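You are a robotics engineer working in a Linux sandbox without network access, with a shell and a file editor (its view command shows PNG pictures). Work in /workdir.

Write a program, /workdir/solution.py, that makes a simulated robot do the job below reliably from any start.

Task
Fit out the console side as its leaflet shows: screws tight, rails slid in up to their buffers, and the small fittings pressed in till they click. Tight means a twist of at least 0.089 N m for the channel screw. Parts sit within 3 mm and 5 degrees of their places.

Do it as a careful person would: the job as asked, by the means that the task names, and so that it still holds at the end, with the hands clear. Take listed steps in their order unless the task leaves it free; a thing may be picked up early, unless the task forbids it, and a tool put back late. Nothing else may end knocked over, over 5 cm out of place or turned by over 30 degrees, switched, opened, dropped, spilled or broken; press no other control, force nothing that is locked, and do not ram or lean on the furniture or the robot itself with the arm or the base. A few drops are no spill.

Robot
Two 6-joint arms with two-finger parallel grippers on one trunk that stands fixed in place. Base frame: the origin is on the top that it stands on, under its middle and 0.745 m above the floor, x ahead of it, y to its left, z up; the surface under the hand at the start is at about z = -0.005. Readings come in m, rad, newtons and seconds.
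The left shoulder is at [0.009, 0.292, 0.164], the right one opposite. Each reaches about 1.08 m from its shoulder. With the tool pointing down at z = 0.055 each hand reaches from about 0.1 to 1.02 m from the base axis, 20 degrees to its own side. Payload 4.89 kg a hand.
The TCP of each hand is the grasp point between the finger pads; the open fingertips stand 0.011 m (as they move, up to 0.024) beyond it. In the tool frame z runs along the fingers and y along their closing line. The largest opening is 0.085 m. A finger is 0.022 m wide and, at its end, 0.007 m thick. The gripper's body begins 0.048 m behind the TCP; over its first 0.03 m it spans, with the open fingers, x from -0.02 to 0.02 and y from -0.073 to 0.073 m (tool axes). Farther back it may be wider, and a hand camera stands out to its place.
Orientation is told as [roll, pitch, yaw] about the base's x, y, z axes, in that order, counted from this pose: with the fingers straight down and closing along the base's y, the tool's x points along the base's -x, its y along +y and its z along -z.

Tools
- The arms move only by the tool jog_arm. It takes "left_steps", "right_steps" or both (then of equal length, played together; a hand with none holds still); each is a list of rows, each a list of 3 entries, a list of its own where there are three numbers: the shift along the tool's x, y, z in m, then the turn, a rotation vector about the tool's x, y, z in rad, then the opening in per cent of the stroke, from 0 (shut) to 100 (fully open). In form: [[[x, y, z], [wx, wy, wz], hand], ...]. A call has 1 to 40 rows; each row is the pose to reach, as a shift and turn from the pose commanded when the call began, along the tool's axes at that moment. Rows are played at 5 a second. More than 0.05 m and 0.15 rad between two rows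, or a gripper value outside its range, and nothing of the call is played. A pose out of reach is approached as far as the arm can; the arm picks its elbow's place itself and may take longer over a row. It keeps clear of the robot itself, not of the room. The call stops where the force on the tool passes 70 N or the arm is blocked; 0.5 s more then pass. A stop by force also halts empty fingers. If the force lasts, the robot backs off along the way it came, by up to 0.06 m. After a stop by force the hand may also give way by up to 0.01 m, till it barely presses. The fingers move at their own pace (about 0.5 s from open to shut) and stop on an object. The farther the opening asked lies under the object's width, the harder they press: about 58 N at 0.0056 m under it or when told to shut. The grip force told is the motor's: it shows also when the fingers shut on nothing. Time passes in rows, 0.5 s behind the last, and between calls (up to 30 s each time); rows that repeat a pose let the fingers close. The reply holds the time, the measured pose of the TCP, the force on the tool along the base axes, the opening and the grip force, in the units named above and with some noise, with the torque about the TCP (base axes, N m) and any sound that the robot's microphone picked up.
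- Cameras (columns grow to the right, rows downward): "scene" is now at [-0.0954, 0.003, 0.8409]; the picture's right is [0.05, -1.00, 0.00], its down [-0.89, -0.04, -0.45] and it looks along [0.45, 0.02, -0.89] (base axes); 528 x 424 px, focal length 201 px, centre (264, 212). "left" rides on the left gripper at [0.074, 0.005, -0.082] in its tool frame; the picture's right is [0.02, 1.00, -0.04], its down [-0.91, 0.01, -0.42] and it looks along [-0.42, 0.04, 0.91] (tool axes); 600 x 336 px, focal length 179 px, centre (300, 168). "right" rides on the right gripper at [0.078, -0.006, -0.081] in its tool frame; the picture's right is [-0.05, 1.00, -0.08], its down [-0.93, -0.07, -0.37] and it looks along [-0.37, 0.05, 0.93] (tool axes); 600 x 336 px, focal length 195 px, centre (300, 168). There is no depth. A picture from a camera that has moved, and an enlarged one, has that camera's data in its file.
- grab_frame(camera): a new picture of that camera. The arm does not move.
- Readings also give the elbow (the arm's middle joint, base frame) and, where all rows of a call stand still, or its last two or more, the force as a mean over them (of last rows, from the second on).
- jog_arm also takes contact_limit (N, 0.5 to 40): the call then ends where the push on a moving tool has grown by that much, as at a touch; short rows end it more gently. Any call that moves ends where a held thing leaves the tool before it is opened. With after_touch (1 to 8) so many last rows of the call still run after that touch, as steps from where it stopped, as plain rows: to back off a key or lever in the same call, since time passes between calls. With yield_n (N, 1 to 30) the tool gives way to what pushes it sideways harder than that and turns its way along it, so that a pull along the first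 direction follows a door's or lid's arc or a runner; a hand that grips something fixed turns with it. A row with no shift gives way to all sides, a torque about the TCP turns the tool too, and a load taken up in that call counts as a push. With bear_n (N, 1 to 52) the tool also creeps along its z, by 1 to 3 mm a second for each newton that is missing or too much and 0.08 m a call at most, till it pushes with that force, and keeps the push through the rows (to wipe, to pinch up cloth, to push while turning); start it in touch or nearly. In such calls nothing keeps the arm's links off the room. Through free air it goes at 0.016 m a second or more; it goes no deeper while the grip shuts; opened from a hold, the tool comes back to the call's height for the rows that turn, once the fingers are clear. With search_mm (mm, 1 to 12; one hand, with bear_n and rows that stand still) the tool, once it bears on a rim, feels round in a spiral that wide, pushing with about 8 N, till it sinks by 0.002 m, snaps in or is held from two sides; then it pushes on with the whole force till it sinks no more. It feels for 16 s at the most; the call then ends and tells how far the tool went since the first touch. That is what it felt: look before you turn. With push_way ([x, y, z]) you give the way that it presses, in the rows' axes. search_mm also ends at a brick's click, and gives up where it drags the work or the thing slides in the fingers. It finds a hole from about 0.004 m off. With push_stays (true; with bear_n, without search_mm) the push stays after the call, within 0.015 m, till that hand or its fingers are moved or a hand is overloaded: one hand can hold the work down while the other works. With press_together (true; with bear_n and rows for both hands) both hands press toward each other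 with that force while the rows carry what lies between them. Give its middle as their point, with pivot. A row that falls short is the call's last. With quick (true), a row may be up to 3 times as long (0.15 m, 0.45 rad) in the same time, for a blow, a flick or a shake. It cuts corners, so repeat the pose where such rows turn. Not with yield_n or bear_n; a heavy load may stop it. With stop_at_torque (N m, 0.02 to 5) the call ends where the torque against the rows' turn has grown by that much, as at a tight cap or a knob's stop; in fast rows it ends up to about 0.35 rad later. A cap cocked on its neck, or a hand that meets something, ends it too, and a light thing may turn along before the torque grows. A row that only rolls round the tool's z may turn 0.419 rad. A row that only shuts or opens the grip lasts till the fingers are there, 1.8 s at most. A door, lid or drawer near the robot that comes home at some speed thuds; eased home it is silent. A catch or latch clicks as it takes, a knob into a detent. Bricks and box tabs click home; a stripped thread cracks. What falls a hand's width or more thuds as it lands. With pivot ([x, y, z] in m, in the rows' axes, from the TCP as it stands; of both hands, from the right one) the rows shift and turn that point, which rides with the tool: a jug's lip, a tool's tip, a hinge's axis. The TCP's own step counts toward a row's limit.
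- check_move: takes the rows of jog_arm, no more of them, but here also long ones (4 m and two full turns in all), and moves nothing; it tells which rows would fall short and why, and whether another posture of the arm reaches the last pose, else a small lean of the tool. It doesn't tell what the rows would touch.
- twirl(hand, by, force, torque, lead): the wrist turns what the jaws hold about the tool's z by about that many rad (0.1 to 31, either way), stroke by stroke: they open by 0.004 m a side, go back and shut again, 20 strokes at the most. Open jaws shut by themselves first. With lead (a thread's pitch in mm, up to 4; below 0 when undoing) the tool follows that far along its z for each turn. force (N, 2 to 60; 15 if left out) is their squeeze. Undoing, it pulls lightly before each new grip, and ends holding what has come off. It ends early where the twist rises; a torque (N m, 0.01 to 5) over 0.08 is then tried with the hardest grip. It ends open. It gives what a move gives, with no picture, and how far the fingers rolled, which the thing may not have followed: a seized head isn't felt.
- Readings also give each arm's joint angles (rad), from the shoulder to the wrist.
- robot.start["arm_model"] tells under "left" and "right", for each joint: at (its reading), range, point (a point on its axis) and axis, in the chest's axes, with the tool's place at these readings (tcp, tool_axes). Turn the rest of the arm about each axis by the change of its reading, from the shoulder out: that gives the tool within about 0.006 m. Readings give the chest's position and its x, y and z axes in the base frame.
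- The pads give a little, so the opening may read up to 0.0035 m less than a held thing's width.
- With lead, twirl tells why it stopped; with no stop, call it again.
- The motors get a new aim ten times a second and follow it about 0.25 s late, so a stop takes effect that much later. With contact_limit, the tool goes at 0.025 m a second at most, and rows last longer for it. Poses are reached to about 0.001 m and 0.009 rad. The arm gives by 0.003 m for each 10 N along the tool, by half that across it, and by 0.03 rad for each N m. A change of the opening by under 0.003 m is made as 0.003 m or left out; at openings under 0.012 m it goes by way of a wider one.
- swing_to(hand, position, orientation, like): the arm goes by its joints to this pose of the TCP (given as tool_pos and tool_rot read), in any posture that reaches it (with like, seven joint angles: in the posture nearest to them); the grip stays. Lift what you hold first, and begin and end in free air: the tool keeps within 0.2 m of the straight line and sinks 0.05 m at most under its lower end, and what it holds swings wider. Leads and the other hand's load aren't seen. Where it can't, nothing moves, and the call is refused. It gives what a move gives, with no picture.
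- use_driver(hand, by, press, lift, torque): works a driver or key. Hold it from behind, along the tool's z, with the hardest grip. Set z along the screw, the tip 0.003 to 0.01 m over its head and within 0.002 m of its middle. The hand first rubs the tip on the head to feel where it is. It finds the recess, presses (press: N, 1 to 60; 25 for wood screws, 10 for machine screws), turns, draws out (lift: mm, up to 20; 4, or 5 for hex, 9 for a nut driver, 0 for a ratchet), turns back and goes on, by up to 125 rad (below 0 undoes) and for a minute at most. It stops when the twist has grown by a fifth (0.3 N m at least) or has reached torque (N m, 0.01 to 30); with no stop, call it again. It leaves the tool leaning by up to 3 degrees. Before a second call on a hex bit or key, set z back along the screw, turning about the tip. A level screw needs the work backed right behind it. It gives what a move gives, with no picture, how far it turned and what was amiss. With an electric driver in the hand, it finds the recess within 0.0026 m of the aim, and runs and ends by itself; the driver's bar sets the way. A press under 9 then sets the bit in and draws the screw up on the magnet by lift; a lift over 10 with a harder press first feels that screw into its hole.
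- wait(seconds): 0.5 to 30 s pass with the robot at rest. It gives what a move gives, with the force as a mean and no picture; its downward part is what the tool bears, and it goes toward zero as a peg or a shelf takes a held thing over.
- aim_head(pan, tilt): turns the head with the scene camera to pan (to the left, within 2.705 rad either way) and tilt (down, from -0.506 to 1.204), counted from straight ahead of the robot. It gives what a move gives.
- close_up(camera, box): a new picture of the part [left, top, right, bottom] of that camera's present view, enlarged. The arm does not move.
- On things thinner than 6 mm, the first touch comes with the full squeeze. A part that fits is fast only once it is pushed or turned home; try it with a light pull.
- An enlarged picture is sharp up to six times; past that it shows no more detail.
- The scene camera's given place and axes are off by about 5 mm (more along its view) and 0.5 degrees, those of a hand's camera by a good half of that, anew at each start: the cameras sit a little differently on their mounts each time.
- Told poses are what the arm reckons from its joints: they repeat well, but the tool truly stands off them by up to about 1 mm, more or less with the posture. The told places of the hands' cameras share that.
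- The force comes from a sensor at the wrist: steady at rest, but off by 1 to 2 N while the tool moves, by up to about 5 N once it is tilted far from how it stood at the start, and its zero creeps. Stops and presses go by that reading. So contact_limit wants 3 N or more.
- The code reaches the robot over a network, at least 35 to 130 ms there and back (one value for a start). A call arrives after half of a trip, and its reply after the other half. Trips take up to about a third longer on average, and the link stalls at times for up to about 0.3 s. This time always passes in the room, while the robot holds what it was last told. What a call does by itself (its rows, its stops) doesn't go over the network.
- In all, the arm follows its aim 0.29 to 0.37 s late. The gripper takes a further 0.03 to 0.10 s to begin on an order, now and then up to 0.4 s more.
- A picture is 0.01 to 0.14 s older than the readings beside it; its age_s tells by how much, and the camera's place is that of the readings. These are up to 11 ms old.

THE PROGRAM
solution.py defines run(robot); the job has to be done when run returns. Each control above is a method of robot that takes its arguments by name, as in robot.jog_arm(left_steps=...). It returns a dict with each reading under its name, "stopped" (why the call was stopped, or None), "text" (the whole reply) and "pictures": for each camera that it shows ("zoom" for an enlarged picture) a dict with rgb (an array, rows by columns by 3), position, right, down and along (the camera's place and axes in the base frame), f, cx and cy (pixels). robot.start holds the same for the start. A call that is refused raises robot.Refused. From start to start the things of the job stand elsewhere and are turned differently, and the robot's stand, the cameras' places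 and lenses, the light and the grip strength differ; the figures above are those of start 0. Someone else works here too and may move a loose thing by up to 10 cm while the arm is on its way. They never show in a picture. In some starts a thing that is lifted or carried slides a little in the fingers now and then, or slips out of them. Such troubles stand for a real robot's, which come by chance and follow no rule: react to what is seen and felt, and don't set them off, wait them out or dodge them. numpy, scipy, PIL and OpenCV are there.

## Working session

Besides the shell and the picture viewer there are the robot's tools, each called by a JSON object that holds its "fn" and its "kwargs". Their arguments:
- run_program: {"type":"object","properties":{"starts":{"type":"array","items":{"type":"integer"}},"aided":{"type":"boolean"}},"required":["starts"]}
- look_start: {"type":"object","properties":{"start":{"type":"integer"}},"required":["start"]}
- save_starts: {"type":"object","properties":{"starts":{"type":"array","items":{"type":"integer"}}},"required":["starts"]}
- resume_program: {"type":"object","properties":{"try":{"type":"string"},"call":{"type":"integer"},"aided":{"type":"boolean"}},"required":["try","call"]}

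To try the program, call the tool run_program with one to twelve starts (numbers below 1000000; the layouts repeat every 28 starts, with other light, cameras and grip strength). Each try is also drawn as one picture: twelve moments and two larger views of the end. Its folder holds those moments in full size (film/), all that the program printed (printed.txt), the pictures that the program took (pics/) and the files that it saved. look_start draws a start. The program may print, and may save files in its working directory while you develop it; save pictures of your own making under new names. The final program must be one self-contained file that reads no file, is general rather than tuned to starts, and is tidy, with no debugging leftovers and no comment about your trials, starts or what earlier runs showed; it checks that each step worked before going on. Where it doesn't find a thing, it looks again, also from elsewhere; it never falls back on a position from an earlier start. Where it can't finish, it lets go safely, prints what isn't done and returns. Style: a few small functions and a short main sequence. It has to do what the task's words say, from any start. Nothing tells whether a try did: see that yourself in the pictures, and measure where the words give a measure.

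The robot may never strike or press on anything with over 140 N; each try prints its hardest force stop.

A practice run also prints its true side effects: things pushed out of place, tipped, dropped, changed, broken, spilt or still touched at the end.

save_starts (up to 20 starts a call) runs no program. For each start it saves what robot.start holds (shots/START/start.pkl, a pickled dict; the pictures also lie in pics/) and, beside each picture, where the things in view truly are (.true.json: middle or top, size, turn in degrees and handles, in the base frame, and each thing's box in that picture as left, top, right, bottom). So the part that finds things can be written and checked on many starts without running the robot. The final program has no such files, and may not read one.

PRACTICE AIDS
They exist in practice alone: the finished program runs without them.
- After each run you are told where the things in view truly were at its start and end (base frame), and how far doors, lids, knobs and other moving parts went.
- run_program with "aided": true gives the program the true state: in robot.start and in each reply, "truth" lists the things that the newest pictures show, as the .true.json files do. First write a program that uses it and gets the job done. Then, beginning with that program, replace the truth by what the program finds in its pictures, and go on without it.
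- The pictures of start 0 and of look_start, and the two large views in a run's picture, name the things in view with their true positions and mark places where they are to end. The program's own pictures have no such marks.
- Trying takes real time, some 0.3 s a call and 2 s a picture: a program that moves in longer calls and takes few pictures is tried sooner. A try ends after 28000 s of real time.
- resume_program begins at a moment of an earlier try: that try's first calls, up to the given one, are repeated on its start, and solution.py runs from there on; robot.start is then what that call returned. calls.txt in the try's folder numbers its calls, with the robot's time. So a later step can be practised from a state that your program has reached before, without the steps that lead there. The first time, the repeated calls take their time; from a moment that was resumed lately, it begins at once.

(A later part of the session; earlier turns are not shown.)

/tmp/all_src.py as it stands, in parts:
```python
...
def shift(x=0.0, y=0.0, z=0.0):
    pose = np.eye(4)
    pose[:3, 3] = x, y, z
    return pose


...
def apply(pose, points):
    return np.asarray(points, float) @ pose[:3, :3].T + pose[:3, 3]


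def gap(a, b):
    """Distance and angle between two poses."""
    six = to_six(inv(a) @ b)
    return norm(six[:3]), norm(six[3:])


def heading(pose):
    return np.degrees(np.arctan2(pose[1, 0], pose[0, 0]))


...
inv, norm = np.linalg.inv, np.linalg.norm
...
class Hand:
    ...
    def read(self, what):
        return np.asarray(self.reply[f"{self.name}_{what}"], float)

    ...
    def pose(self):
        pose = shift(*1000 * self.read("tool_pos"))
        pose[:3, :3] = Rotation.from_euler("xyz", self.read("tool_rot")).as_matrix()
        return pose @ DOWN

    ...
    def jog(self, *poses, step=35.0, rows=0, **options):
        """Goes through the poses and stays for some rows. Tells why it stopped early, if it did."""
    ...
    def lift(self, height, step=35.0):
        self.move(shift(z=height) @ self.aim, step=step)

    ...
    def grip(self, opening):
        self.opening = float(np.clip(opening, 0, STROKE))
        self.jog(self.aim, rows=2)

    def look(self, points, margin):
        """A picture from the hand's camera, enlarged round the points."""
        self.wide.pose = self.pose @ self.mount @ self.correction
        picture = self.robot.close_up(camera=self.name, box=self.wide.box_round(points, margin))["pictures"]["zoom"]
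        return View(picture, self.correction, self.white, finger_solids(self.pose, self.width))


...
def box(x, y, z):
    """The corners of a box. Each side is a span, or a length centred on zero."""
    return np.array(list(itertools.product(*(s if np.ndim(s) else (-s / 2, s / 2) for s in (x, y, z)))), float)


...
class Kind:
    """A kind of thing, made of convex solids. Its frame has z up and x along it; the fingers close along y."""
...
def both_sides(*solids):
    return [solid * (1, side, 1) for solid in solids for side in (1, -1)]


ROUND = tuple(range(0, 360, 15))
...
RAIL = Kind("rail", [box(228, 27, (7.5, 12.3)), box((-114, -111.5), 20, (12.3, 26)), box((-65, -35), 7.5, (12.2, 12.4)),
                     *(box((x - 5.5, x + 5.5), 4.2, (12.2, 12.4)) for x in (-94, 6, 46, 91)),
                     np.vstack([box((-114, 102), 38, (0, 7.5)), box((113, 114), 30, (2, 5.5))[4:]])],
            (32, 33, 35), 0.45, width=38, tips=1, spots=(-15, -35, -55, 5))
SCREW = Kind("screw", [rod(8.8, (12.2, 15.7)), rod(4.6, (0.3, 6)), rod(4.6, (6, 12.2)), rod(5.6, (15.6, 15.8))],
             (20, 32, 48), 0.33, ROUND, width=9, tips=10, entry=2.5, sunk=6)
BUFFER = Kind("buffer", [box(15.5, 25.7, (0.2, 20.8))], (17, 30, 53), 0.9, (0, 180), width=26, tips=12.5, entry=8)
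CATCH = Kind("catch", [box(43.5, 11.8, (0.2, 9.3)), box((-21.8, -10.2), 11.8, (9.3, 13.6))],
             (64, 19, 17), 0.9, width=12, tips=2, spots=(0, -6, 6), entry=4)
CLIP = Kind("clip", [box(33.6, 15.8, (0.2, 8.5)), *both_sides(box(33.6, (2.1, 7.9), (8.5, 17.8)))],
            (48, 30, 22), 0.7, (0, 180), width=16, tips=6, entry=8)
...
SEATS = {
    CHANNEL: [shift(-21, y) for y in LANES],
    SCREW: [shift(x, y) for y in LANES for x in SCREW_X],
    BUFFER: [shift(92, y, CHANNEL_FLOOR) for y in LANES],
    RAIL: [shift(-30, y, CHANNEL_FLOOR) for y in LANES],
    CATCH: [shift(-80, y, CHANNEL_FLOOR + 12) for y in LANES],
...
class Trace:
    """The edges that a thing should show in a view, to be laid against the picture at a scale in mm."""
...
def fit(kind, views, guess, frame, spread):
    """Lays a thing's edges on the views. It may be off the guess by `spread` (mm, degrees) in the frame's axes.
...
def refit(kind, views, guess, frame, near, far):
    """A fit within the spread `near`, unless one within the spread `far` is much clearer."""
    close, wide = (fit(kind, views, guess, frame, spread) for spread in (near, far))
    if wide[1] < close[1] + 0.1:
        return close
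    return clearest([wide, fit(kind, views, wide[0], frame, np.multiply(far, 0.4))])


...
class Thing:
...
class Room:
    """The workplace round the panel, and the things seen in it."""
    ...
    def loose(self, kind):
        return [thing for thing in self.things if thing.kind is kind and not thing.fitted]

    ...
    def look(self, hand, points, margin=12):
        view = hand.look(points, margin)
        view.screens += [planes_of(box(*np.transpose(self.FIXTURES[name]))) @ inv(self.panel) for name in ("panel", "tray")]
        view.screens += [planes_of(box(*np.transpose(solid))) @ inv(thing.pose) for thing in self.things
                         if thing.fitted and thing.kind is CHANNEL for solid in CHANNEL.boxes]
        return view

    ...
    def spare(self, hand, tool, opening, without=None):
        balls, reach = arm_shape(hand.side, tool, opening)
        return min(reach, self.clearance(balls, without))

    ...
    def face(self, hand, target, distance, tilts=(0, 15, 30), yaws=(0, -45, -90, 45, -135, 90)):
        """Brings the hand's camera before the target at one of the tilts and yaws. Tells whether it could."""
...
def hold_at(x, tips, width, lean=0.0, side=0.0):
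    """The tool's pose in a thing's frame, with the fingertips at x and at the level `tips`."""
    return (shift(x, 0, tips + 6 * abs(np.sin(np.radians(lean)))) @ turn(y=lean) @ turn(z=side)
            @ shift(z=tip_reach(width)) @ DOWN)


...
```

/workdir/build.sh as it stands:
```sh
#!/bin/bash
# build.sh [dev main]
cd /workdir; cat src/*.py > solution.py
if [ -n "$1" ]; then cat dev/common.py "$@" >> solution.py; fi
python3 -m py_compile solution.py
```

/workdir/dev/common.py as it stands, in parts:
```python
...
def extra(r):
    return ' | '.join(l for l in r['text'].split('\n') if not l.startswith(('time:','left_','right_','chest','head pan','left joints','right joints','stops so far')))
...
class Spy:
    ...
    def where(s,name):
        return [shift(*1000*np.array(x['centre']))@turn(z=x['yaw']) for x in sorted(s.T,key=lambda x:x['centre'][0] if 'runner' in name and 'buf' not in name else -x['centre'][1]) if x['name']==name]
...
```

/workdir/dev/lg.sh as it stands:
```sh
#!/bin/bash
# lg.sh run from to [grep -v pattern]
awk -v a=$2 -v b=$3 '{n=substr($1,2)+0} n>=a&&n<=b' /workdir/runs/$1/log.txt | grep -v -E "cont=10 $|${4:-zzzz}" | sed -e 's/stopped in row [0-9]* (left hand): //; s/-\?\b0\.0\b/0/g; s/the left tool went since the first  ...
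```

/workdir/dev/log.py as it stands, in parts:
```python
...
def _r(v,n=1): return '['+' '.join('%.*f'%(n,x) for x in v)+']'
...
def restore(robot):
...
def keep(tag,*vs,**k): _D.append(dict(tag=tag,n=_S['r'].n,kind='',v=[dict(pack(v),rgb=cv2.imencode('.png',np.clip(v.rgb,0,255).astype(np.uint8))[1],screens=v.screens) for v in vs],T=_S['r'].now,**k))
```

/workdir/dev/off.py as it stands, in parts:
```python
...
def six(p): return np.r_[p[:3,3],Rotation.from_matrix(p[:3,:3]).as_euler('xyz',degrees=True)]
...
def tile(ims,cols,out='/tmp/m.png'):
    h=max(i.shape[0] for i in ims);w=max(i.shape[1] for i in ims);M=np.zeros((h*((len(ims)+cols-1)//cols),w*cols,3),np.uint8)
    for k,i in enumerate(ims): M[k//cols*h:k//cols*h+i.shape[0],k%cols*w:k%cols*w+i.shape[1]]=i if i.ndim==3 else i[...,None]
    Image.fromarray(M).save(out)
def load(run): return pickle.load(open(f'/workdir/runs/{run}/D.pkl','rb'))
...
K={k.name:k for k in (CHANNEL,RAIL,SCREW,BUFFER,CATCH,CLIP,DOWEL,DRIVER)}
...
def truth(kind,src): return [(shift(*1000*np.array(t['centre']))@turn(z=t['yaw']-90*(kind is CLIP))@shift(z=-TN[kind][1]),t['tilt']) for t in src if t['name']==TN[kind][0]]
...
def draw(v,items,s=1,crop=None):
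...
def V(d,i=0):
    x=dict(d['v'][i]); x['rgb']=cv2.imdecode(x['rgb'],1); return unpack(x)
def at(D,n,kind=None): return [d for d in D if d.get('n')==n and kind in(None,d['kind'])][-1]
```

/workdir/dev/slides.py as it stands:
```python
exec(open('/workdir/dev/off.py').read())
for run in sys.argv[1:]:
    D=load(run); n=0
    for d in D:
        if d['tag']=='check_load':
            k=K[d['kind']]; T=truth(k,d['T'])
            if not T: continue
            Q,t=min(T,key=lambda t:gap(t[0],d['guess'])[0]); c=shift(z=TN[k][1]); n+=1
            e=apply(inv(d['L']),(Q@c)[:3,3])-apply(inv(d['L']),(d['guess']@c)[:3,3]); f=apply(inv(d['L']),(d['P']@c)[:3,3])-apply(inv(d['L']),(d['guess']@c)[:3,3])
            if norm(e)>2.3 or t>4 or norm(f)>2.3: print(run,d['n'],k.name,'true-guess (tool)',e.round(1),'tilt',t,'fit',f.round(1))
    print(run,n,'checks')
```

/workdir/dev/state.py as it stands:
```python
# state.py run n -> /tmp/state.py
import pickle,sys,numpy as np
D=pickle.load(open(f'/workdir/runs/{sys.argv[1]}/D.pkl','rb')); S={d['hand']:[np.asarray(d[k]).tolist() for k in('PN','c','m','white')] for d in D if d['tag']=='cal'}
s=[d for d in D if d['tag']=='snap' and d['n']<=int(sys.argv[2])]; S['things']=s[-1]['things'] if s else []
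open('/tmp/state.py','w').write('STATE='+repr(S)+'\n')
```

```bash
cd /workdir && cat > /tmp/a.py <<'EOF'
exec(open('/workdir/dev/off.py').read())
D=load('042_start4'); E=load('042_start11')
def dd(D,n,i=-1):
    d=[d for d in D if d.get('n')==n and 'v' in d][i]; return draw(V(d),[(K[d['kind']],d['P'])],s=.7)
ims=[dd(D,453,0),dd(D,461),dd(D,483),dd(D,438),dd(E,432),dd(E,413)]
tile(ims,3)
s=[d for d in E if d['tag']=='snap'][-1]; PN=[d for d in E if d['tag']=='cal'][1]['PN']
for k,p,f,m in s['things']:
    if k in('catch','clip','tool stand','driver'): print(k,six(inv(PN)@np.array(p)),f)
print([(x['name'],apply(inv(PN),1000*np.array(x['centre'])),x['yaw']-heading(PN)) for x in at(E,432)['T'] if x['name'] in('tool block','cross screwdriver')])
EOF
python3 /tmp/a.py | sed 's/np.float64//g'
```

```text
tool stand [300.46 220.59 -36.12   0.     0.   -15.95] False
catch [269.91  20.1  -26.     0.     0.    -0.5 ] False
clip [394.82 -23.44 -26.     0.     0.     0.41] False
clip [330.2  -23.5  -26.     0.     0.     0.37] False
driver [300.63 219.75 -36.12   0.     0.    74.14] False
catch [-79.05 -45.18  14.5    0.     0.    -0.03] True
[('cross screwdriver', array([220.06, 244.05,  59.18]), (-15.58288946617094)), ('tool block', array([259.14, 233.33,  -6.82]), (-15.58288946617094))]
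```

View /tmp/m.png

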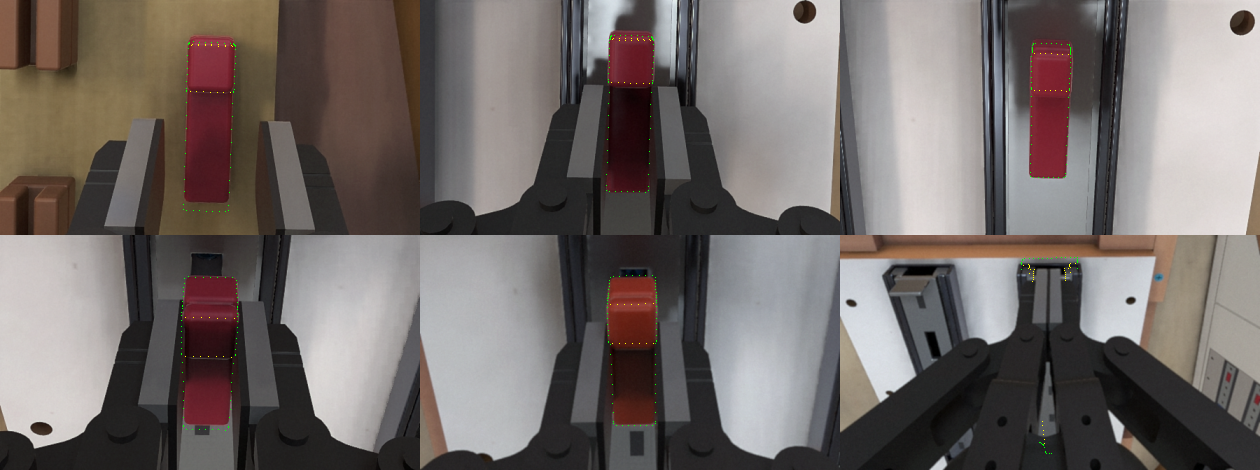

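```bash
cd /workdir && cat >> dev/off.py <<'EOF'
def roomof(D,n=1e9):
    s=[d for d in D if d['tag']=='snap' and d['n']<=n][-1]; room=Room([d for d in D if d['tag']=='cal'][1]['PN'])
    room.things=[Thing(K[k],np.array(p),f,m) for k,p,f,m in s['things']]; return room
def dd(D,n,i=-1,s=.7):
    d=[d for d in D if d.get('n')==n and 'v' in d][i]; return draw(V(d),[(K[d['kind']],d['P'])] if 'P' in d else [],s=s)
EOF
cat > /tmp/a.py <<'EOF'
exec(open('/workdir/dev/off.py').read())
E=load('042_start11'); room=roomof(E)
class H: side=1
t=room.loose(CATCH)[0]; rails=[x.pose for x in room.things if x.kind is RAIL]; print([six(inv(room.panel)@r) for r in rails])
for rail in rails:
  seat=rail@inv(SEATS[RAIL][0])@SEATS[CATCH][0]; hold=hold_at(0,2,12)
  print(room.spare(H,t.pose@hold,22,t),room.spare(H,seat@hold,18,t))
EOF
python3 /tmp/a.py | sed 's/np.float64//g'; W=170 dev/lg.sh 042_start11 320 390 'height|catch|buffer' | head -30; echo; W=170 dev/lg.sh 042_start13 195 270 'height'; python3 dev/slides.py 042_start{1,4,7,8,10,11,13,14} | grep -v channel
```

```text
[array([-29.05, -45.21,   2.5 ,   0.  ,   0.  ,  -0.03]), array([-29.23,  44.82,   2.5 ,   0.  ,   0.  ,  -0.  ])]
-6.975120130000024 1.8050875161440736
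-6.975120130000024 1.8050875161440736
#338 jog l [92.2 44.9 3.8] F [1 -0 2] w26.0 cont=5 touch
#339 jog l [92.0 45.0 3.7] F [1 -1 10] w26.0 bear=10 
#340 jog l [92.2 45.2 3.6] F [0 0 20] w26.0 bear=20 
#347 jog l [91.7 45.5 48.8] F [1 -0 2] w0.0 cont=6 touch
#348 jog l [92.0 45.3 48.7] F [1 2 10] w0.0 bear=10 
#349 jog l [91.7 45.7 48.4] F [-0 1 22] w0.0 bear=20 
#350 jog l [91.4 45.2 47.6] F [-3 -0 30] w0.0 bear=30 heard: snap
#352 PART rail
#358 PLAN rail at [-319 138 -33 0 0 -7] hold [-11 0 24 0 10 0] seat [-30 -45 0]
#361 spot rail 1.07 [0 0.5 0 0 0 0.1] true[0.6 0 0.2 0.4]t0
#361 spot rail 0.48 [3.3 -0.5 0 0 0 0.1] true[-3.8 0 0.2 -179.6]t0
#361 spot rail 1.07 [-0.1 0 0 0 0 0] true[0.7 0 0.2 0.4]t0
#363 spot rail 1.03 [0.1 0 0 0 0 -0.1] true[0.6 0 0.2 0.5]t0
#363 spot rail 0.49 [3.3 -0.1 0 0 0 0] true[-4.0 0.1 0.2 -179.5]t0
#363 spot rail 1.03 [0 0 0 0 0 0.1] true[0.5 0 0.2 0.4]t0
#371 check_load rail 0.95 [0 0.1 -0.3 0 0 -0.2] true[-0.1 0.3 0.4 0.5]t0
#380 jog l [-154.0 -45.0 28.7] F [1 2 1] w0.0 cont=10 touch
#383 inspect rail 0.36 [0.6 -0.3 0 0 0 -0.1] true[0.5 -0.5 -0.3 0.5]t0
#386 inspect rail 1.00 [1.0 -0.2 0 0 0 0] true[0.2 -0.6 -0.3 0.4]t0
#386 PART rail
#388 PLAN rail at [-338 46 -33 0 0 11] hold [-15 0 23 0 0 0] seat [-30 45 0]

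#196 inspect screw 0.58 [0 -0.2 -1.6 0 0 0] true[-0.5 -0.1 1.2]t0
#196 PART screw
#198 PLAN screw at [340 -72 -32 0 0 15] hold [0 0 34 0 0 0] seat [-91 45 0]
#201 spot screw 1.54 [-0.5 0.3 0 0 0 0] true[0.8 -0.1 0.6]t0
#203 spot screw 1.71 [0.1 0 0 0 0 0] true[0.7 -0.1 0.6]t0
#210 !! TROUBLE the screw has slipped
#213 jog l [-90.6 44.3 100.1] F [0 -0 0] w18.7 heard: thud
#213 !! STOP heard: thud
#214 PLAN screw at [390 -72 -32 0 0 15] hold [0 0 34 0 0 0] seat [-91 45 0]
#218 spot screw 1.47 [-0.7 0.4 0 0 0 0] true[1.0 0.1 0.6]t0
#220 spot screw 1.76 [0.1 -0.2 0 0 0 0] true[0.9 0.2 0.6]t0
#228 check_load screw 0.71 [0 -0.1 0.9 0 0 0] true[1.0 0.3 -0.2]t1
#230 jog l [-90.7 47.1 2.4] F [0 -0 1] w8.8 cont=5 touch
#231 jog l [-92.4 45.1 -1.3] F [1 -1 1] w8.8 bear=10 sear=3 went: [-0.0014, 0.0017, -0.0035] | it sank and bears again, or is held from two sides
#234 inspect screw 0.51 [0 -0.2 -1.7 0 0 0] true[-0.9 -0.1 1.2]t0
#234 PART screw
#240 find screw 0.95[212 -36] 0.81[277 -33] 0.78[216 -18] 0.69[262 -33] 0.53[260 -12] 0.49[277 -13] 0.48[200 -13] 0.42[196 -34]
#240 find screw 0.96[212 -36] 0.78[216 -18] 0.78[277 -33] 0.63[263 -34] 0.55[261 -11] 0.52[278 -12] 0.43[200 -35] 0.36[200 -13]
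#246 find screw 0.77[264 -36] 0.59[208 -38] 0.52[276 -16] 0.51[212 -14] 0.45[202 -16]
#246 find screw 0.77[264 -36] 0.61[213 -37] 0.53[197 -37] 0.51[212 -14] 0.48[263 -16] 0.45[202 -16] 0.45[425 31] 0.42[277 -19]
#248 PLAN screw at [425 31 -32 0 0 15] hold [0 0 34 0 0 0] seat [24 45 0]
#251 spot screw 0.79 [0.2 0.1 0 0 0 0] true[-518.9 59.7 31.6]t0
#253 spot screw 0.54 [0.3 0.1 0 0 0 0] true[-519.2 59.6 31.6]t0
#257 !! not taken screw w18.7 True
#259 PLAN screw at [425 32 -32 0 0 15] hold [0 0 34 0 0 0] seat [24 45 0]
#262 spot screw 0.74 [0.1 0.4 0 0 0 0] true[-519.3 59.3 31.6]t0
#264 spot screw 0.57 [-0.4 -0.1 0 0 0 0] true[-518.9 59.3 31.6]t0
#268 !! not taken screw w18.7 True
#270 PLAN screw at [425 32 -32 0 0 15] hold [0 0 34 0 0 0] seat [24 45 0]
042_start1 20 checks
042_start4 461 catch true-guess (tool) [ 1.7 -0.5  0.8] tilt 2 fit [-2.  -0.1  5.5]
042_start4 14 checks
042_start7 617 dowel true-guess (tool) [  0.4 215.   25.3] tilt 0 fit [0.  0.1 0.3]
042_start7 640 dowel true-guess (tool) [  9.4 213.3  26.4] tilt 1 fit [-0.3 -0.3 -0.8]
042_start7 679 dowel true-guess (tool) [  5.9 213.1  26.5] tilt 1 fit [-0.2 -0.1 -1.2]
042_start7 20 checks
042_start8 6 checks
042_start10 178 screw true-guess (tool) [0.  0.6 0.6] tilt 6 fit [ 0.   0.3 -0.1]
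042_start10 398 rail true-guess (tool) [ 2.6  0.2 -0.5] tilt 0 fit [-0.1 -0.   0.4]
042_start10 21 checks
042_start11 11 checks
042_start13 5 checks
042_start14 6 checks
```

```bash
cd /workdir && sed -n 203,216p runs/042_start13/calls.txt | tr '\n' ';'; ls runs/042_start13/pics/*.png | sed 's/.*\///' | tr '\n' ' ' | cut -c500-1100; cat > /tmp/a.py <<'EOF'
exec(open('/workdir/dev/off.py').read())
E=load('042_start11'); room=roomof(E)
print([(t.kind.name,apply(inv(room.panel),t.pose[:3,3])[:2].round()) for t in room.things if not t.fitted])
D=load('042_start13'); PN=roomof(D).panel; last=None
for d in D:
    if 200<d.get('n',0)<260 and 'T' in d: print(d['n'],[(apply(inv(PN),apply(P,(0,0,8))).round().tolist(),t) for P,t in truth(SCREW,d['T'])])
tile([dd(D,228,s=1),dd(D,234,s=1),dd(D,240,s=1),dd(D,251,s=1)],2)
EOF
python3 /tmp/a.py | sed 's/np.float64//g; s/array//g'; grep "find dowel" runs/042_start11/log.txt | head -2
```

```text
203 294.9 s close_up;204 296.5 s jog_arm;205 297.9 s jog_arm;206 299.3 s jog_arm;207 299.4 s check_move;208 301.0 s jog_arm;209 301.2 s check_move;210 307.0 s jog_arm;211 308.1 s wait;212 309.3 s jog_arm;213 310.7 s jog_arm;214 310.9 s check_move;215 311.0 s check_move;216 315.6 s jog_arm;om.png 191_zoom.png 198_zoom.png 203_zoom.png 205_zoom.png 214_zoom.png 222_zoom.png 227_zoom.png 229_zoom.png 246_zoom.png 248_zoom.png 256_zoom.png 263_zoom.png 267_zoom.png 270_zoom.png 273_zoom.png 276_zoom.png 282_zoom.png 284_zoom.png 293_zoom.png 295_zoom.png 305_zoom.png 307_zoom.png 316_zoom.png 318_zoom.png 328_zoom.png 330_zoom.png 339_zoom.png 341_zoom.png 351_zoom.png 353_zoom.png 362_zoom.png 364_zoom.png 374_zoom.png 376_zoom.png 385_zoom.png 387_zoom.png 397_zoom.png 399_zoom.png 408_zoom.png 410_zoom.png 422_zoom.png 424_zoom.png 433_zoom.png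 435_zoom.png 444_zoom.png 446_zoom.
[('leaflet', ([-80., 196.])), ('tool stand', ([300., 221.])), ('catch', ([270.,  20.])), ('clip', ([395., -23.])), ('clip', ([330., -24.])), ('dowel', ([ 333., -115.])), ('dowel', ([ 255., -116.])), ('dowel', ([ 374., -115.])), ('dowel', ([ 415., -114.])), ('dowel', ([267.,  33.])), ('driver', ([301., 220.]))]
201 [([-92.0, -45.0, 8.0], 0), ([340.0, -72.0, -23.0], 0)]
203 [([-92.0, -45.0, 8.0], 0), ([340.0, -72.0, -23.0], 0)]
218 [([-92.0, -45.0, 8.0], 0), ([390.0, -72.0, -23.0], 0)]
220 [([-92.0, -45.0, 8.0], 0), ([390.0, -72.0, -23.0], 0)]
228 [([-92.0, -45.0, 8.0], 0), ([-55.0, 44.0, 6.0], 78), ([-90.0, 47.0, 26.0], 1)]
234 [([-92.0, -45.0, 8.0], 0), ([-55.0, 44.0, 6.0], 78), ([-92.0, 45.0, 8.0], 0)]
240 [([-92.0, -45.0, 8.0], 0)]
240 [([-92.0, -45.0, 8.0], 0)]
246 [([-92.0, -45.0, 8.0], 0)]
246 [([-92.0, -45.0, 8.0], 0)]
251 [([-92.0, -45.0, 8.0], 0)]
253 [([-92.0, -45.0, 8.0], 0)]
#63  find dowel 0.43[334 -115] 0.41[374 -115] 0.40[415 -114] 0.34[414 -25] 0.34[193 20] 0.34[267 33] 0.33[267 33] 0.32[214 -114] 0.30[415 -21]
#63  find dowel 0.48[333 -115] 0.43[255 -116] 0.40[415 -114] 0.40[374 -115] 0.38[267 33] 0.36[219 -23] 0.36[214 -114] 0.35[200 9] 0.34[193 20]
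```

View /tmp/m.png

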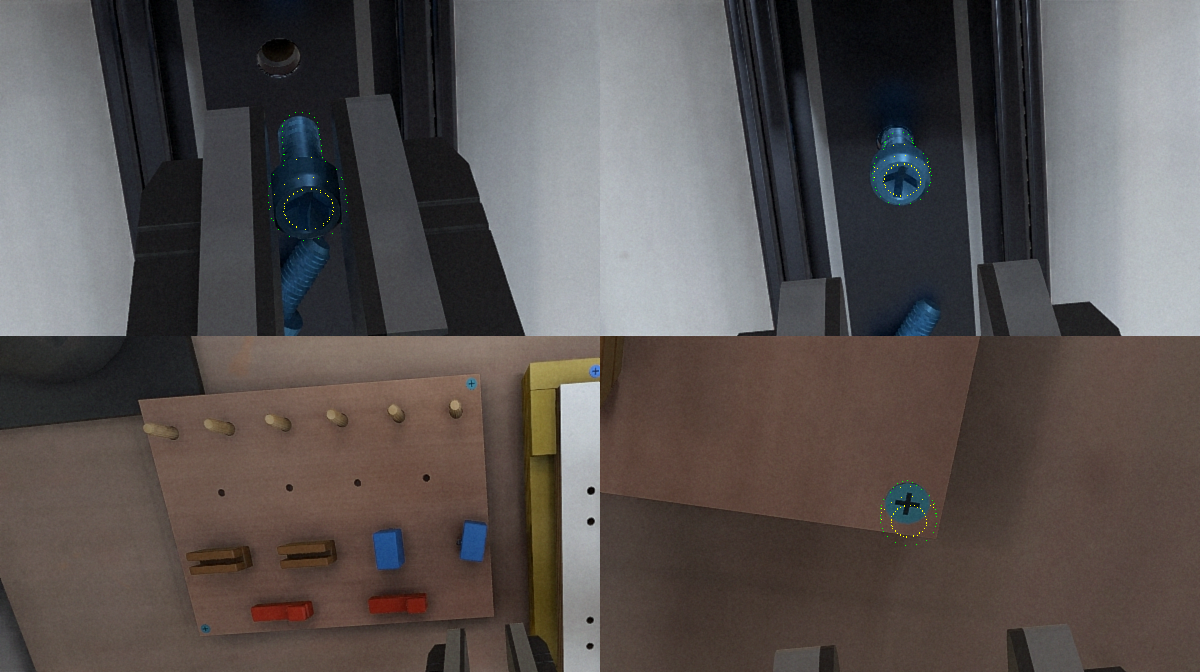

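```bash
cd /workdir
python3 dev/state.py 042_start13 210 && cat > dev/t4.py <<'EOF'
def trial(robot):
    print(extra(robot.start))
    room,L,R=restore(robot); print(L.width,L.read('finger_force'))
    keep('a',L.look(apply(L.pose,box(30,30,(-30,40))),5))
    print([(_r(apply(inv(L.pose),1000*np.array(t['centre']))),t['tilt'],t['yaw'],t['size']) for t in robot.now if t['name']=='channel screw'])
    room.face(R,L.pose[:3,3],250,(70,60),(-90,-70,-110))
    keep('b',R.look(apply(L.pose,box(30,30,(-30,40))),5))
    print([(_r(apply(inv(L.pose),1000*np.array(t['centre']))),t['tilt'],t['yaw']) for t in robot.now if t['name']=='channel screw'])
EOF
./build.sh dev/log.py /tmp/state.py dev/t4.py
```

```text
(no output)
```

{"fn": "resume_program", "kwargs": {"try": "042_start13", "call": 210, "aided": true}}

```text
start 13: the program ran to its end; ended at 318 s after 8 calls; force stops 0; side effects: sp screw2 is still touched; picture: runs/044_start13/film.png
truly, at the start (base frame, m): runner channel middle [0.19, 0.402, 0.008], turned -100.0 degrees; runner rail middle [0.361, 0.406, 0.018], turned -83.0 degrees; runner channel middle [0.279, 0.4, 0.008], turned -89.0 degrees; runner rail middle [0.448, 0.381, 0.018], turned -103.0 degrees; runner buffer middle [0.273, -0.138, 0.022], turned -103.0 degrees; release catch middle [0.317, -0.2, 0.017], turned -92.0 degrees; panel clip middle [0.271, -0.259, 0.017], turned -2.0 degrees; runner buffer middle [0.273, -0.199, 0.022], turned -92.0 degrees; release catch middle [0.315, -0.29, 0.017], turned -92.0 degrees; panel clip middle [0.27, -0.324, 0.017], turned -2.0 degrees; electric cross screwdriver middle [0.532, -0.249, 0.155], turned -107.0 degrees; console side leaflet middle [0.614, 0.131, 0.128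], turned -92.0 degrees; way bar (green end pushed in: it drives in; red: o middle [0.528, -0.247, 0.104], slid to 0.005 (shut -0.005, open 0.005); cross screwdriver middle [0.558, -0.169, 0.097], turned -107.0 degrees; electric cross screwdriver shaft middle [0.533, -0.249, 0.051], turned to 0.1 degrees (shut 0.0, open 360.0); tool block middle [0.546, -0.208, 0.031], turned -107.0 degrees
truly, at the end (base frame, m): runner channel middle [0.349, 0.091, 0.041], turned -91.0 degrees; runner rail middle [0.361, 0.406, 0.018], turned -83.0 degrees; runner channel middle [0.259, 0.093, 0.041], turned -92.0 degrees; runner rail middle [0.448, 0.381, 0.018], turned -103.0 degrees; runner buffer middle [0.273, -0.138, 0.022], turned -103.0 degrees; release catch middle [0.317, -0.2, 0.017], turned -92.0 degrees; panel clip middle [0.271, -0.259, 0.017], turned -2.0 degrees; runner buffer middle [0.273, -0.199, 0.022], turned -92.0 degrees; release catch middle [0.315, -0.29, 0.017], turned -92.0 degrees; panel clip middle [0.27, -0.324, 0.017], turned -2.0 degrees; channel screw middle [0.261, 0.163, 0.045], turned -108.0 degrees; channel screw middle [0.258, 0.048, 0.045], turned -111.0 degrees; channel screw middle [0.351, 0.156, 0.117], turned -176.0 degrees; console side middle [0.304, 0.071, 0.029], turned -92.0 degrees; console side leaflet middle [0.614, 0.131, 0.128], turned -92.0 degrees; cross screwdriver middle [0.558, -0.169, 0.097], turned -107.0 degrees
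truly, parts that move: way bar (green end pushed in: it drives in; red: o slides from -5 (shut) to 5 (open) mm: 5 at the start, 5 to 5 on the way, 5 at the end; electric cross screwdriver shaft turns from 0 (shut) to 360 (open) degrees: 0.1 at the start, 0.1 to 0.1 on the way, 0.1 at the end

0.0 44.5
[('[0.7 -89.8 41.8]', 0, -108.0, [0.009, 0.009, 0.016]), ('[-3.7 0.6 -29.9]', 75, -177.0, [0.009, 0.009, 0.016])]
[('[0.7 -89.8 41.8]', 0, -108.0), ('[-3.7 0.6 -29.9]', 75, -176.0)]
calls 8 cpu 1 real 239
```

```bash
cd /workdir && cat > /tmp/a.py <<'EOF'
exec(open('/workdir/dev/off.py').read())
D=load('044_start13'); tile([V(d).rgb.astype(np.uint8) for d in D if 'v' in d],2)
EOF
python3 /tmp/a.py
```

```text
(no output)
```

View /tmp/m.png

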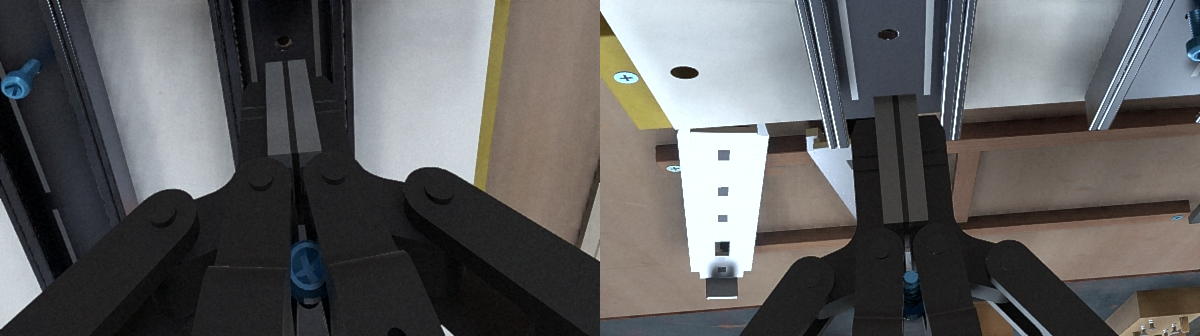

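```bash
cd /workdir && python3 dev/state.py 042_start13 206 && cat > dev/t4.py <<'EOF'
def trial(robot):
    room,L,R=restore(robot); p0=L.pose
    def st(tag):
        robot.close_up(camera='left',box=[250,60,350,116])
        t=min([t for t in robot.now if t['name']=='channel screw'],key=lambda t:norm(1000*np.array(t['centre'])-L.pose[:3,3]))
        print(tag,'t%.0f w%.1f f%.0f'%(L.reply['time'],L.width,L.read('finger_force')),_r(apply(inv(L.pose),1000*np.array(t['centre']))),t['tilt'],extra(L.reply)[:80])
    for o in (0,7,5):
        L.grip(o); st(o); L.lift(15,5); st('up'); L.lift(80)
        for k in range(4):
            L.jog(shift(0,300*(-1)**k)@L.aim,step=25); st(k)
        if L.width<7: return
        L.jog(shift(z=15)@p0); L.jog(p0,contact_limit=5,step=2); L.grip(16)
EOF
./build.sh dev/log.py /tmp/state.py dev/t4.py
```

```text
(no output)
```

{"fn": "resume_program", "kwargs": {"try": "042_start13", "call": 205, "aided": true}}

```text
start 13: the program ran to its end; ended at 369 s after 52 calls; force stops 0; side effects: none; picture: runs/045_start13/film.png
truly, at the start (base frame, m): runner channel middle [0.19, 0.402, 0.008], turned -100.0 degrees; runner rail middle [0.361, 0.406, 0.018], turned -83.0 degrees; runner channel middle [0.279, 0.4, 0.008], turned -89.0 degrees; runner rail middle [0.448, 0.381, 0.018], turned -103.0 degrees; runner buffer middle [0.273, -0.138, 0.022], turned -103.0 degrees; release catch middle [0.317, -0.2, 0.017], turned -92.0 degrees; panel clip middle [0.271, -0.259, 0.017], turned -2.0 degrees; runner buffer middle [0.273, -0.199, 0.022], turned -92.0 degrees; release catch middle [0.315, -0.29, 0.017], turned -92.0 degrees; panel clip middle [0.27, -0.324, 0.017], turned -2.0 degrees; electric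 cross screwdriver middle [0.532, -0.249, 0.155], turned -107.0 degrees; console side leaflet middle [0.614, 0.131, 0.128], turned -92.0 degrees; way bar (green end pushed in: it drives in; red: o middle [0.528, -0.247, 0.104], slid to 0.005 (shut -0.005, open 0.005); cross screwdriver middle [0.558, -0.169, 0.097], turned -107.0 degrees; electric cross screwdriver shaft middle [0.533, -0.249, 0.051], turned to 0.1 degrees (shut 0.0, open 360.0); tool block middle [0.546, -0.208, 0.031], turned -107.0 degrees
truly, at the end (base frame, m): runner channel middle [0.349, 0.091, 0.041], turned -91.0 degrees; runner rail middle [0.361, 0.406, 0.018], turned -83.0 degrees; runner channel middle [0.259, 0.093, 0.041], turned -92.0 degrees; runner rail middle [0.448, 0.381, 0.018], turned -103.0 degrees; runner buffer middle [0.273, -0.138, 0.022], turned -103.0 degrees; release catch middle [0.317, -0.2, 0.017], turned -92.0 degrees; panel clip middle [0.271, -0.259, 0.017], turned -2.0 degrees; runner buffer middle [0.273, -0.199, 0.022], turned -92.0 degrees; release catch middle [0.315, -0.29, 0.017], turned -92.0 degrees; panel clip middle [0.27, -0.324, 0.017], turned -2.0 degrees; channel screw middle [0.222, -0.268, 0.014], turned -92.0 degrees; fluted dowel middle [0.182, -0.182, 0.015], turned -92.0 degrees; fluted dowel middle [0.181, -0.222, 0.015], turned -92.0 degrees; fluted dowel middle [0.18, -0.262, 0.015], turned -92.0 degrees; fluted dowel middle [0.179, -0.302, 0.015], turned -92.0 degrees; tool block middle [0.546, -0.208, 0.031], turned -107.0 degrees
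truly, parts that move: way bar (green end pushed in: it drives in; red: o slides from -5 (shut) to 5 (open) mm: 5 at the start, 5 to 5 on the way, 5 at the end; electric cross screwdriver shaft turns from 0 (shut) to 360 (open) degrees: 0.1 at the start, 0.1 to 0.1 on the way, 0.1 at the end
0 t302 w8.8 f55 [-1.0 0.5 24.7] 3 
up t303 w8.8 f55 [-1.0 0.6 25.5] 3 
0 t308 w8.8 f55 [-1.1 0.2 24.4] 1 
1 t311 w8.8 f54 [-1.1 -0.1 25.0] 1 
2 t315 w8.8 f55 [-1.1 -0.7 24.6] 1 
3 t318 w8.8 f55 [-0.4 0.1 24.5] 1 
7 t325 w8.8 f37 [-1.0 -0.3 24.9] 2 
up t326 w8.8 f37 [-1.1 -0.4 25.5] 2 
0 t331 w8.8 f37 [-0.6 0.3 25.7] 2 
1 t334 w8.8 f37 [-0.6 0.4 25.4] 2 
2 t338 w8.8 f37 [-0.1 0.2 25.2] 2 
3 t341 w8.8 f37 [-0.4 -0.3 25.0] 2 
5 t348 w8.8 f40 [-0.6 -0.6 25.0] 0 
up t349 w8.8 f40 [-0.7 -0.5 25.7] 0 
0 t354 w8.8 f40 [-0.8 -0.8 25.9] 0 
1 t357 w8.8 f40 [-0.5 0.3 25.2] 0 
2 t361 w8.8 f40 [-0.4 0.0 25.1] 0 
3 t364 w8.8 f40 [-0.9 -0.1 25.7] 0 
calls 52 cpu 1 real 291
```

```bash
cd /workdir && nproc
cat > dev/fits.py <<'EOF'
# offline benchmark of the small-part fits; usage: exec, then bench(kinds, tags)
exec(open('/workdir/dev/off.py').read())
import multiprocessing as mp
RUNS=['041_start9','034_start5']+['042_start%d'%k for k in(1,4,7,10,11)]+['029_start%d'%k for k in(0,2,3,10)]
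REC=[]
for r in RUNS:
    for d in load(r):
        if d['tag'] in('spot','check_load','inspect') and d['kind'] in('catch','clip','buffer','screw','dowel') and d['n']<750:
            k=K[d['kind']]; T=truth(k,d['T'])
            if not T: continue
            P,t=min(T,key=lambda t:gap(t[0],d['guess'])[0])
            if gap(P,d['guess'])[0]>8 or k is CATCH and gap(P,d['guess'])[1]>30: continue
            REC.append(dict(d,run=r,true=P))
def one(i):
    d=REC[i]; P,q=refit(K[d['kind']],[V(d)],d['guess'],d['frame'],*d['spread'])
    return np.r_[apply(inv(P),d['true'][:3,3]),q]
def bench(kinds,tags=('spot','check_load','inspect'),label=''):
    I=[i for i,d in enumerate(REC) if d['kind'] in kinds and d['tag'] in tags and (d['tag']!='check_load' or d['spread'][1][0]==0)]
    with mp.Pool() as p: R=np.array(p.map(one,I))
    for k in kinds:
        s=label+' '+k
        for t in tags:
            r=R[[REC[i]['kind']==k and REC[i]['tag']==t for i in I]]
            if len(r):
                e=norm(r[:,:2],axis=1) if t=='spot' else abs(r[:,2])
                s+=' | %s n%d e%.2f max%.1f q%.2f min%.2f'%(t[:5],len(r),e.mean(),e.max(),r[:,3].mean(),r[:,3].min())
        print(s)
    return I,R
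EOF
cat > /tmp/a.py <<'EOF'
exec(open('/workdir/dev/fits.py').read())
cv2.setNumThreads(0)
ALL=['catch','clip','buffer','screw','dowel']
t=time.time(); bench(ALL,label='base'); print(time.time()-t)
ev=Trace.evidence
for w in (.5,.25):
    def evidence(s,poses):
        a,b=ev(s,poses); return a*np.where(s.inside,1,w),b
    Trace.evidence=evidence; bench(ALL,label='w%.2f'%w)
EOF
OMP_NUM_THREADS=1 OPENBLAS_NUM_THREADS=1 python3 /tmp/a.py
```

```text
2
base catch | spot n34 e0.67 max1.7 q0.92 min0.81 | check n13 e1.22 max5.7 q0.87 min0.67 | inspe n1 e13.02 max13.0 q0.98 min0.98
base clip | spot n28 e0.63 max1.1 q1.01 min0.62 | check n10 e0.35 max0.8 q0.89 min0.49
base buffer | spot n36 e0.63 max1.3 q1.37 min1.27 | check n14 e0.54 max1.4 q0.78 min0.66
base screw | spot n88 e0.64 max1.2 q1.61 min1.34 | check n28 e0.30 max1.1 q0.91 min0.70 | inspe n45 e0.86 max1.9 q0.67 min0.47
base dowel | spot n73 e0.60 max1.4 q1.09 min0.70 | check n26 e0.68 max6.2 q1.26 min0.40
46.274688959121704
w0.50 catch | spot n34 e0.66 max1.6 q0.91 min0.80 | check n13 e1.23 max5.8 q0.86 min0.65 | inspe n1 e13.01 max13.0 q0.97 min0.97
w0.50 clip | spot n28 e0.63 max1.2 q0.90 min0.49 | check n10 e0.37 max0.8 q0.82 min0.46
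w0.50 buffer | spot n36 e0.64 max1.3 q1.35 min1.25 | check n14 e0.54 max1.4 q0.77 min0.65
w0.50 screw | spot n88 e0.66 max1.2 q1.59 min1.34 | check n28 e0.31 max1.1 q0.88 min0.67 | inspe n45 e0.85 max1.8 q0.68 min0.52
w0.50 dowel | spot n73 e0.62 max1.4 q0.98 min0.66 | check n26 e0.69 max6.2 q1.18 min0.35
w0.25 catch | spot n34 e0.66 max1.6 q0.90 min0.71 | check n13 e1.24 max5.8 q0.86 min0.63 | inspe n1 e13.02 max13.0 q0.97 min0.97
w0.25 clip | spot n28 e0.64 max1.2 q0.84 min0.42 | check n10 e0.36 max0.8 q0.78 min0.44
w0.25 buffer | spot n36 e0.63 max1.3 q1.34 min1.24 | check n14 e0.53 max1.4 q0.76 min0.64
w0.25 screw | spot n88 e0.67 max1.2 q1.58 min1.34 | check n28 e0.32 max1.1 q0.87 min0.64 | inspe n45 e0.81 max1.8 q0.68 min0.50
w0.25 dowel | spot n73 e0.61 max1.4 q0.93 min0.61 | check n26 e0.69 max6.3 q1.15 min0.33
```

```bash
cd /workdir && cat > /tmp/a.py <<'EOF'
exec(open('/workdir/dev/fits.py').read())
cv2.setNumThreads(0)
def bev(x,y,z,b):
    s=[np.array(s if np.ndim(s) else (-s/2,s/2),float) for s in (x,y,z)]
    return np.vstack([box(*[s[k] if k==j else s[k]+(b,-b) for k in range(3)]) for j in range(3)]) if b else box(x,y,z)
def mk(L=43.5,W=11.8,H=9.3,k0=-21.8,k1=-10.2,KH=13.6,z0=.2,b=0):
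    K['catch']=Kind('catch',[bev(L,W,(z0,H),b),bev((k0,k1),W,(H-2*b,KH),b)],CATCH.tint,.9)
for kw in [{},dict(L=42.5,k0=-21.3),dict(L=44.3,k0=-22.2),dict(H=8.5,KH=13),dict(H=10,KH=14.5),dict(z0=1.2),dict(L=44,W=12,H=9.5,k0=-22,k1=-10,KH=14,z0=0,b=1),dict(L=44,W=12,H=9.5,k0=-22,k1=-10,KH=14,z0=0,b=1.6),dict(L=44,W=12,H=10,k0=-22,k1=-10,KH=14,z0=0,b=.8)]:
    mk(**kw); bench(['catch'],('spot','check_load'),label=str(kw).replace("'",'').replace(' ',''))
mk()
ims=[]
for d in REC:
    if d['run']=='042_start4' and d['n'] in(430,453,461,438): ims.append(draw(V(d),[(CATCH,d['true'])],s=1.5,crop=(300,500)))
tile(ims,4)
EOF
OMP_NUM_THREADS=1 OPENBLAS_NUM_THREADS=1 python3 /tmp/a.py
```

```text
{} catch | spot n34 e0.67 max1.7 q0.92 min0.81 | check n13 e1.22 max5.7 q0.87 min0.67
{L:42.5,k0:-21.3} catch | spot n34 e0.59 max1.2 q1.02 min0.88 | check n13 e1.14 max4.7 q0.94 min0.72
{L:44.3,k0:-22.2} catch | spot n34 e0.98 max2.1 q0.89 min0.76 | check n13 e1.15 max6.6 q0.80 min0.63
{H:8.5,KH:13} catch | spot n34 e0.62 max1.7 q1.00 min0.89 | check n13 e0.93 max4.9 q0.95 min0.74
{H:10,KH:14.5} catch | spot n34 e0.73 max1.5 q0.88 min0.73 | check n13 e1.02 max6.4 q0.81 min0.61
{z0:1.2} catch | spot n34 e0.61 max1.7 q0.95 min0.82 | check n13 e1.64 max5.7 q0.95 min0.77
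{L:44,W:12,H:9.5,k0:-22,k1:-10,KH:14,z0:0,b:1} catch | spot n34 e0.56 max1.3 q0.63 min0.54 | check n13 e1.11 max5.6 q0.61 min0.45
{L:44,W:12,H:9.5,k0:-22,k1:-10,KH:14,z0:0,b:1.6} catch | spot n34 e0.55 max1.3 q0.62 min0.56 | check n13 e0.79 max4.7 q0.54 min0.36
{L:44,W:12,H:10,k0:-22,k1:-10,KH:14,z0:0,b:0.8} catch | spot n34 e1.04 max1.9 q0.63 min0.54 | check n13 e1.21 max5.9 q0.56 min0.41
```

View /tmp/m.png

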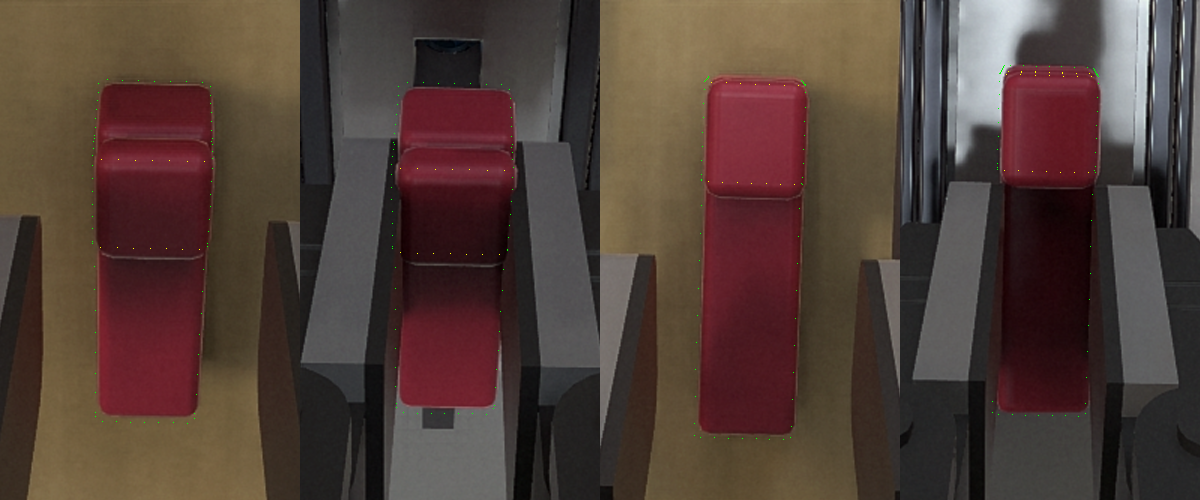

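```bash
cd /workdir
cat > /tmp/a.py <<'EOF'
exec(open('/workdir/dev/fits.py').read())
cv2.setNumThreads(0)
def ca(L=42.6,W=11.7,H=8.6,k1=-10,KH=13.2,z0=.6): K['catch']=Kind('catch',[box(L,W,(z0,H)),box((-L/2,k1),W,(H,KH))],CATCH.tint,.9); return 'catch'
def cl(L=33.6,W=15.8,H=8.5,i=2.1,KH=17.8,z0=.2): K['clip']=Kind('clip',[box(L,W,(z0,H)),*both_sides(box(L,(i,W/2),(H,KH)))],CLIP.tint,.7); return 'clip'
def bu(L=15.5,W=25.7,H=20.8,z0=.2): K['buffer']=Kind('buffer',[box(L,W,(z0,H))],BUFFER.tint,.9); return 'buffer'
for f,kw in [(ca,{}),(ca,dict(k1=-9.3)),(ca,dict(L=43.1)),(ca,dict(H=8)),(cl,dict(L=33,KH=17.3,z0=.6)),(cl,dict(L=32.6,H=8,KH=17.3,z0=.6)),(cl,dict(L=33,W=15.4,H=8,KH=17,z0=.6)),(bu,dict(L=15,H=20.4,z0=.6)),(bu,dict(L=14.6,W=25.5,H=20.2,z0=.8))]:
    bench([f(**kw)],('spot','check_load'),label=str(kw).replace("'",'').replace(' ',''))
EOF
OMP_NUM_THREADS=1 OPENBLAS_NUM_THREADS=1 python3 /tmp/a.py
```

```text
{} catch | spot n34 e0.55 max1.2 q1.07 min0.97 | check n13 e0.83 max4.1 q0.97 min0.83
{k1:-9.3} catch | spot n34 e0.56 max1.2 q1.09 min0.99 | check n13 e0.82 max4.1 q0.99 min0.84
{L:43.1} catch | spot n34 e0.56 max1.3 q1.07 min0.97 | check n13 e1.00 max4.7 q1.00 min0.85
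{H:8} catch | spot n34 e0.60 max1.6 q1.03 min0.92 | check n13 e0.58 max3.2 q0.94 min0.75
{L:33,KH:17.3,z0:0.6} clip | spot n28 e0.58 max1.2 q0.94 min0.59 | check n10 e0.36 max1.0 q0.99 min0.48
{L:32.6,H:8,KH:17.3,z0:0.6} clip | spot n28 e0.81 max1.8 q0.91 min0.57 | check n10 e0.34 max1.0 q0.94 min0.43
{L:33,W:15.4,H:8,KH:17,z0:0.6} clip | spot n28 e0.68 max1.7 q0.81 min0.52 | check n10 e0.41 max1.0 q0.98 min0.39
{L:15,H:20.4,z0:0.6} buffer | spot n36 e0.61 max1.4 q1.34 min1.25 | check n14 e0.46 max1.0 q0.68 min0.59
{L:14.6,W:25.5,H:20.2,z0:0.8} buffer | spot n36 e0.80 max1.8 q1.16 min1.08 | check n14 e0.68 max1.3 q0.66 min0.57
```

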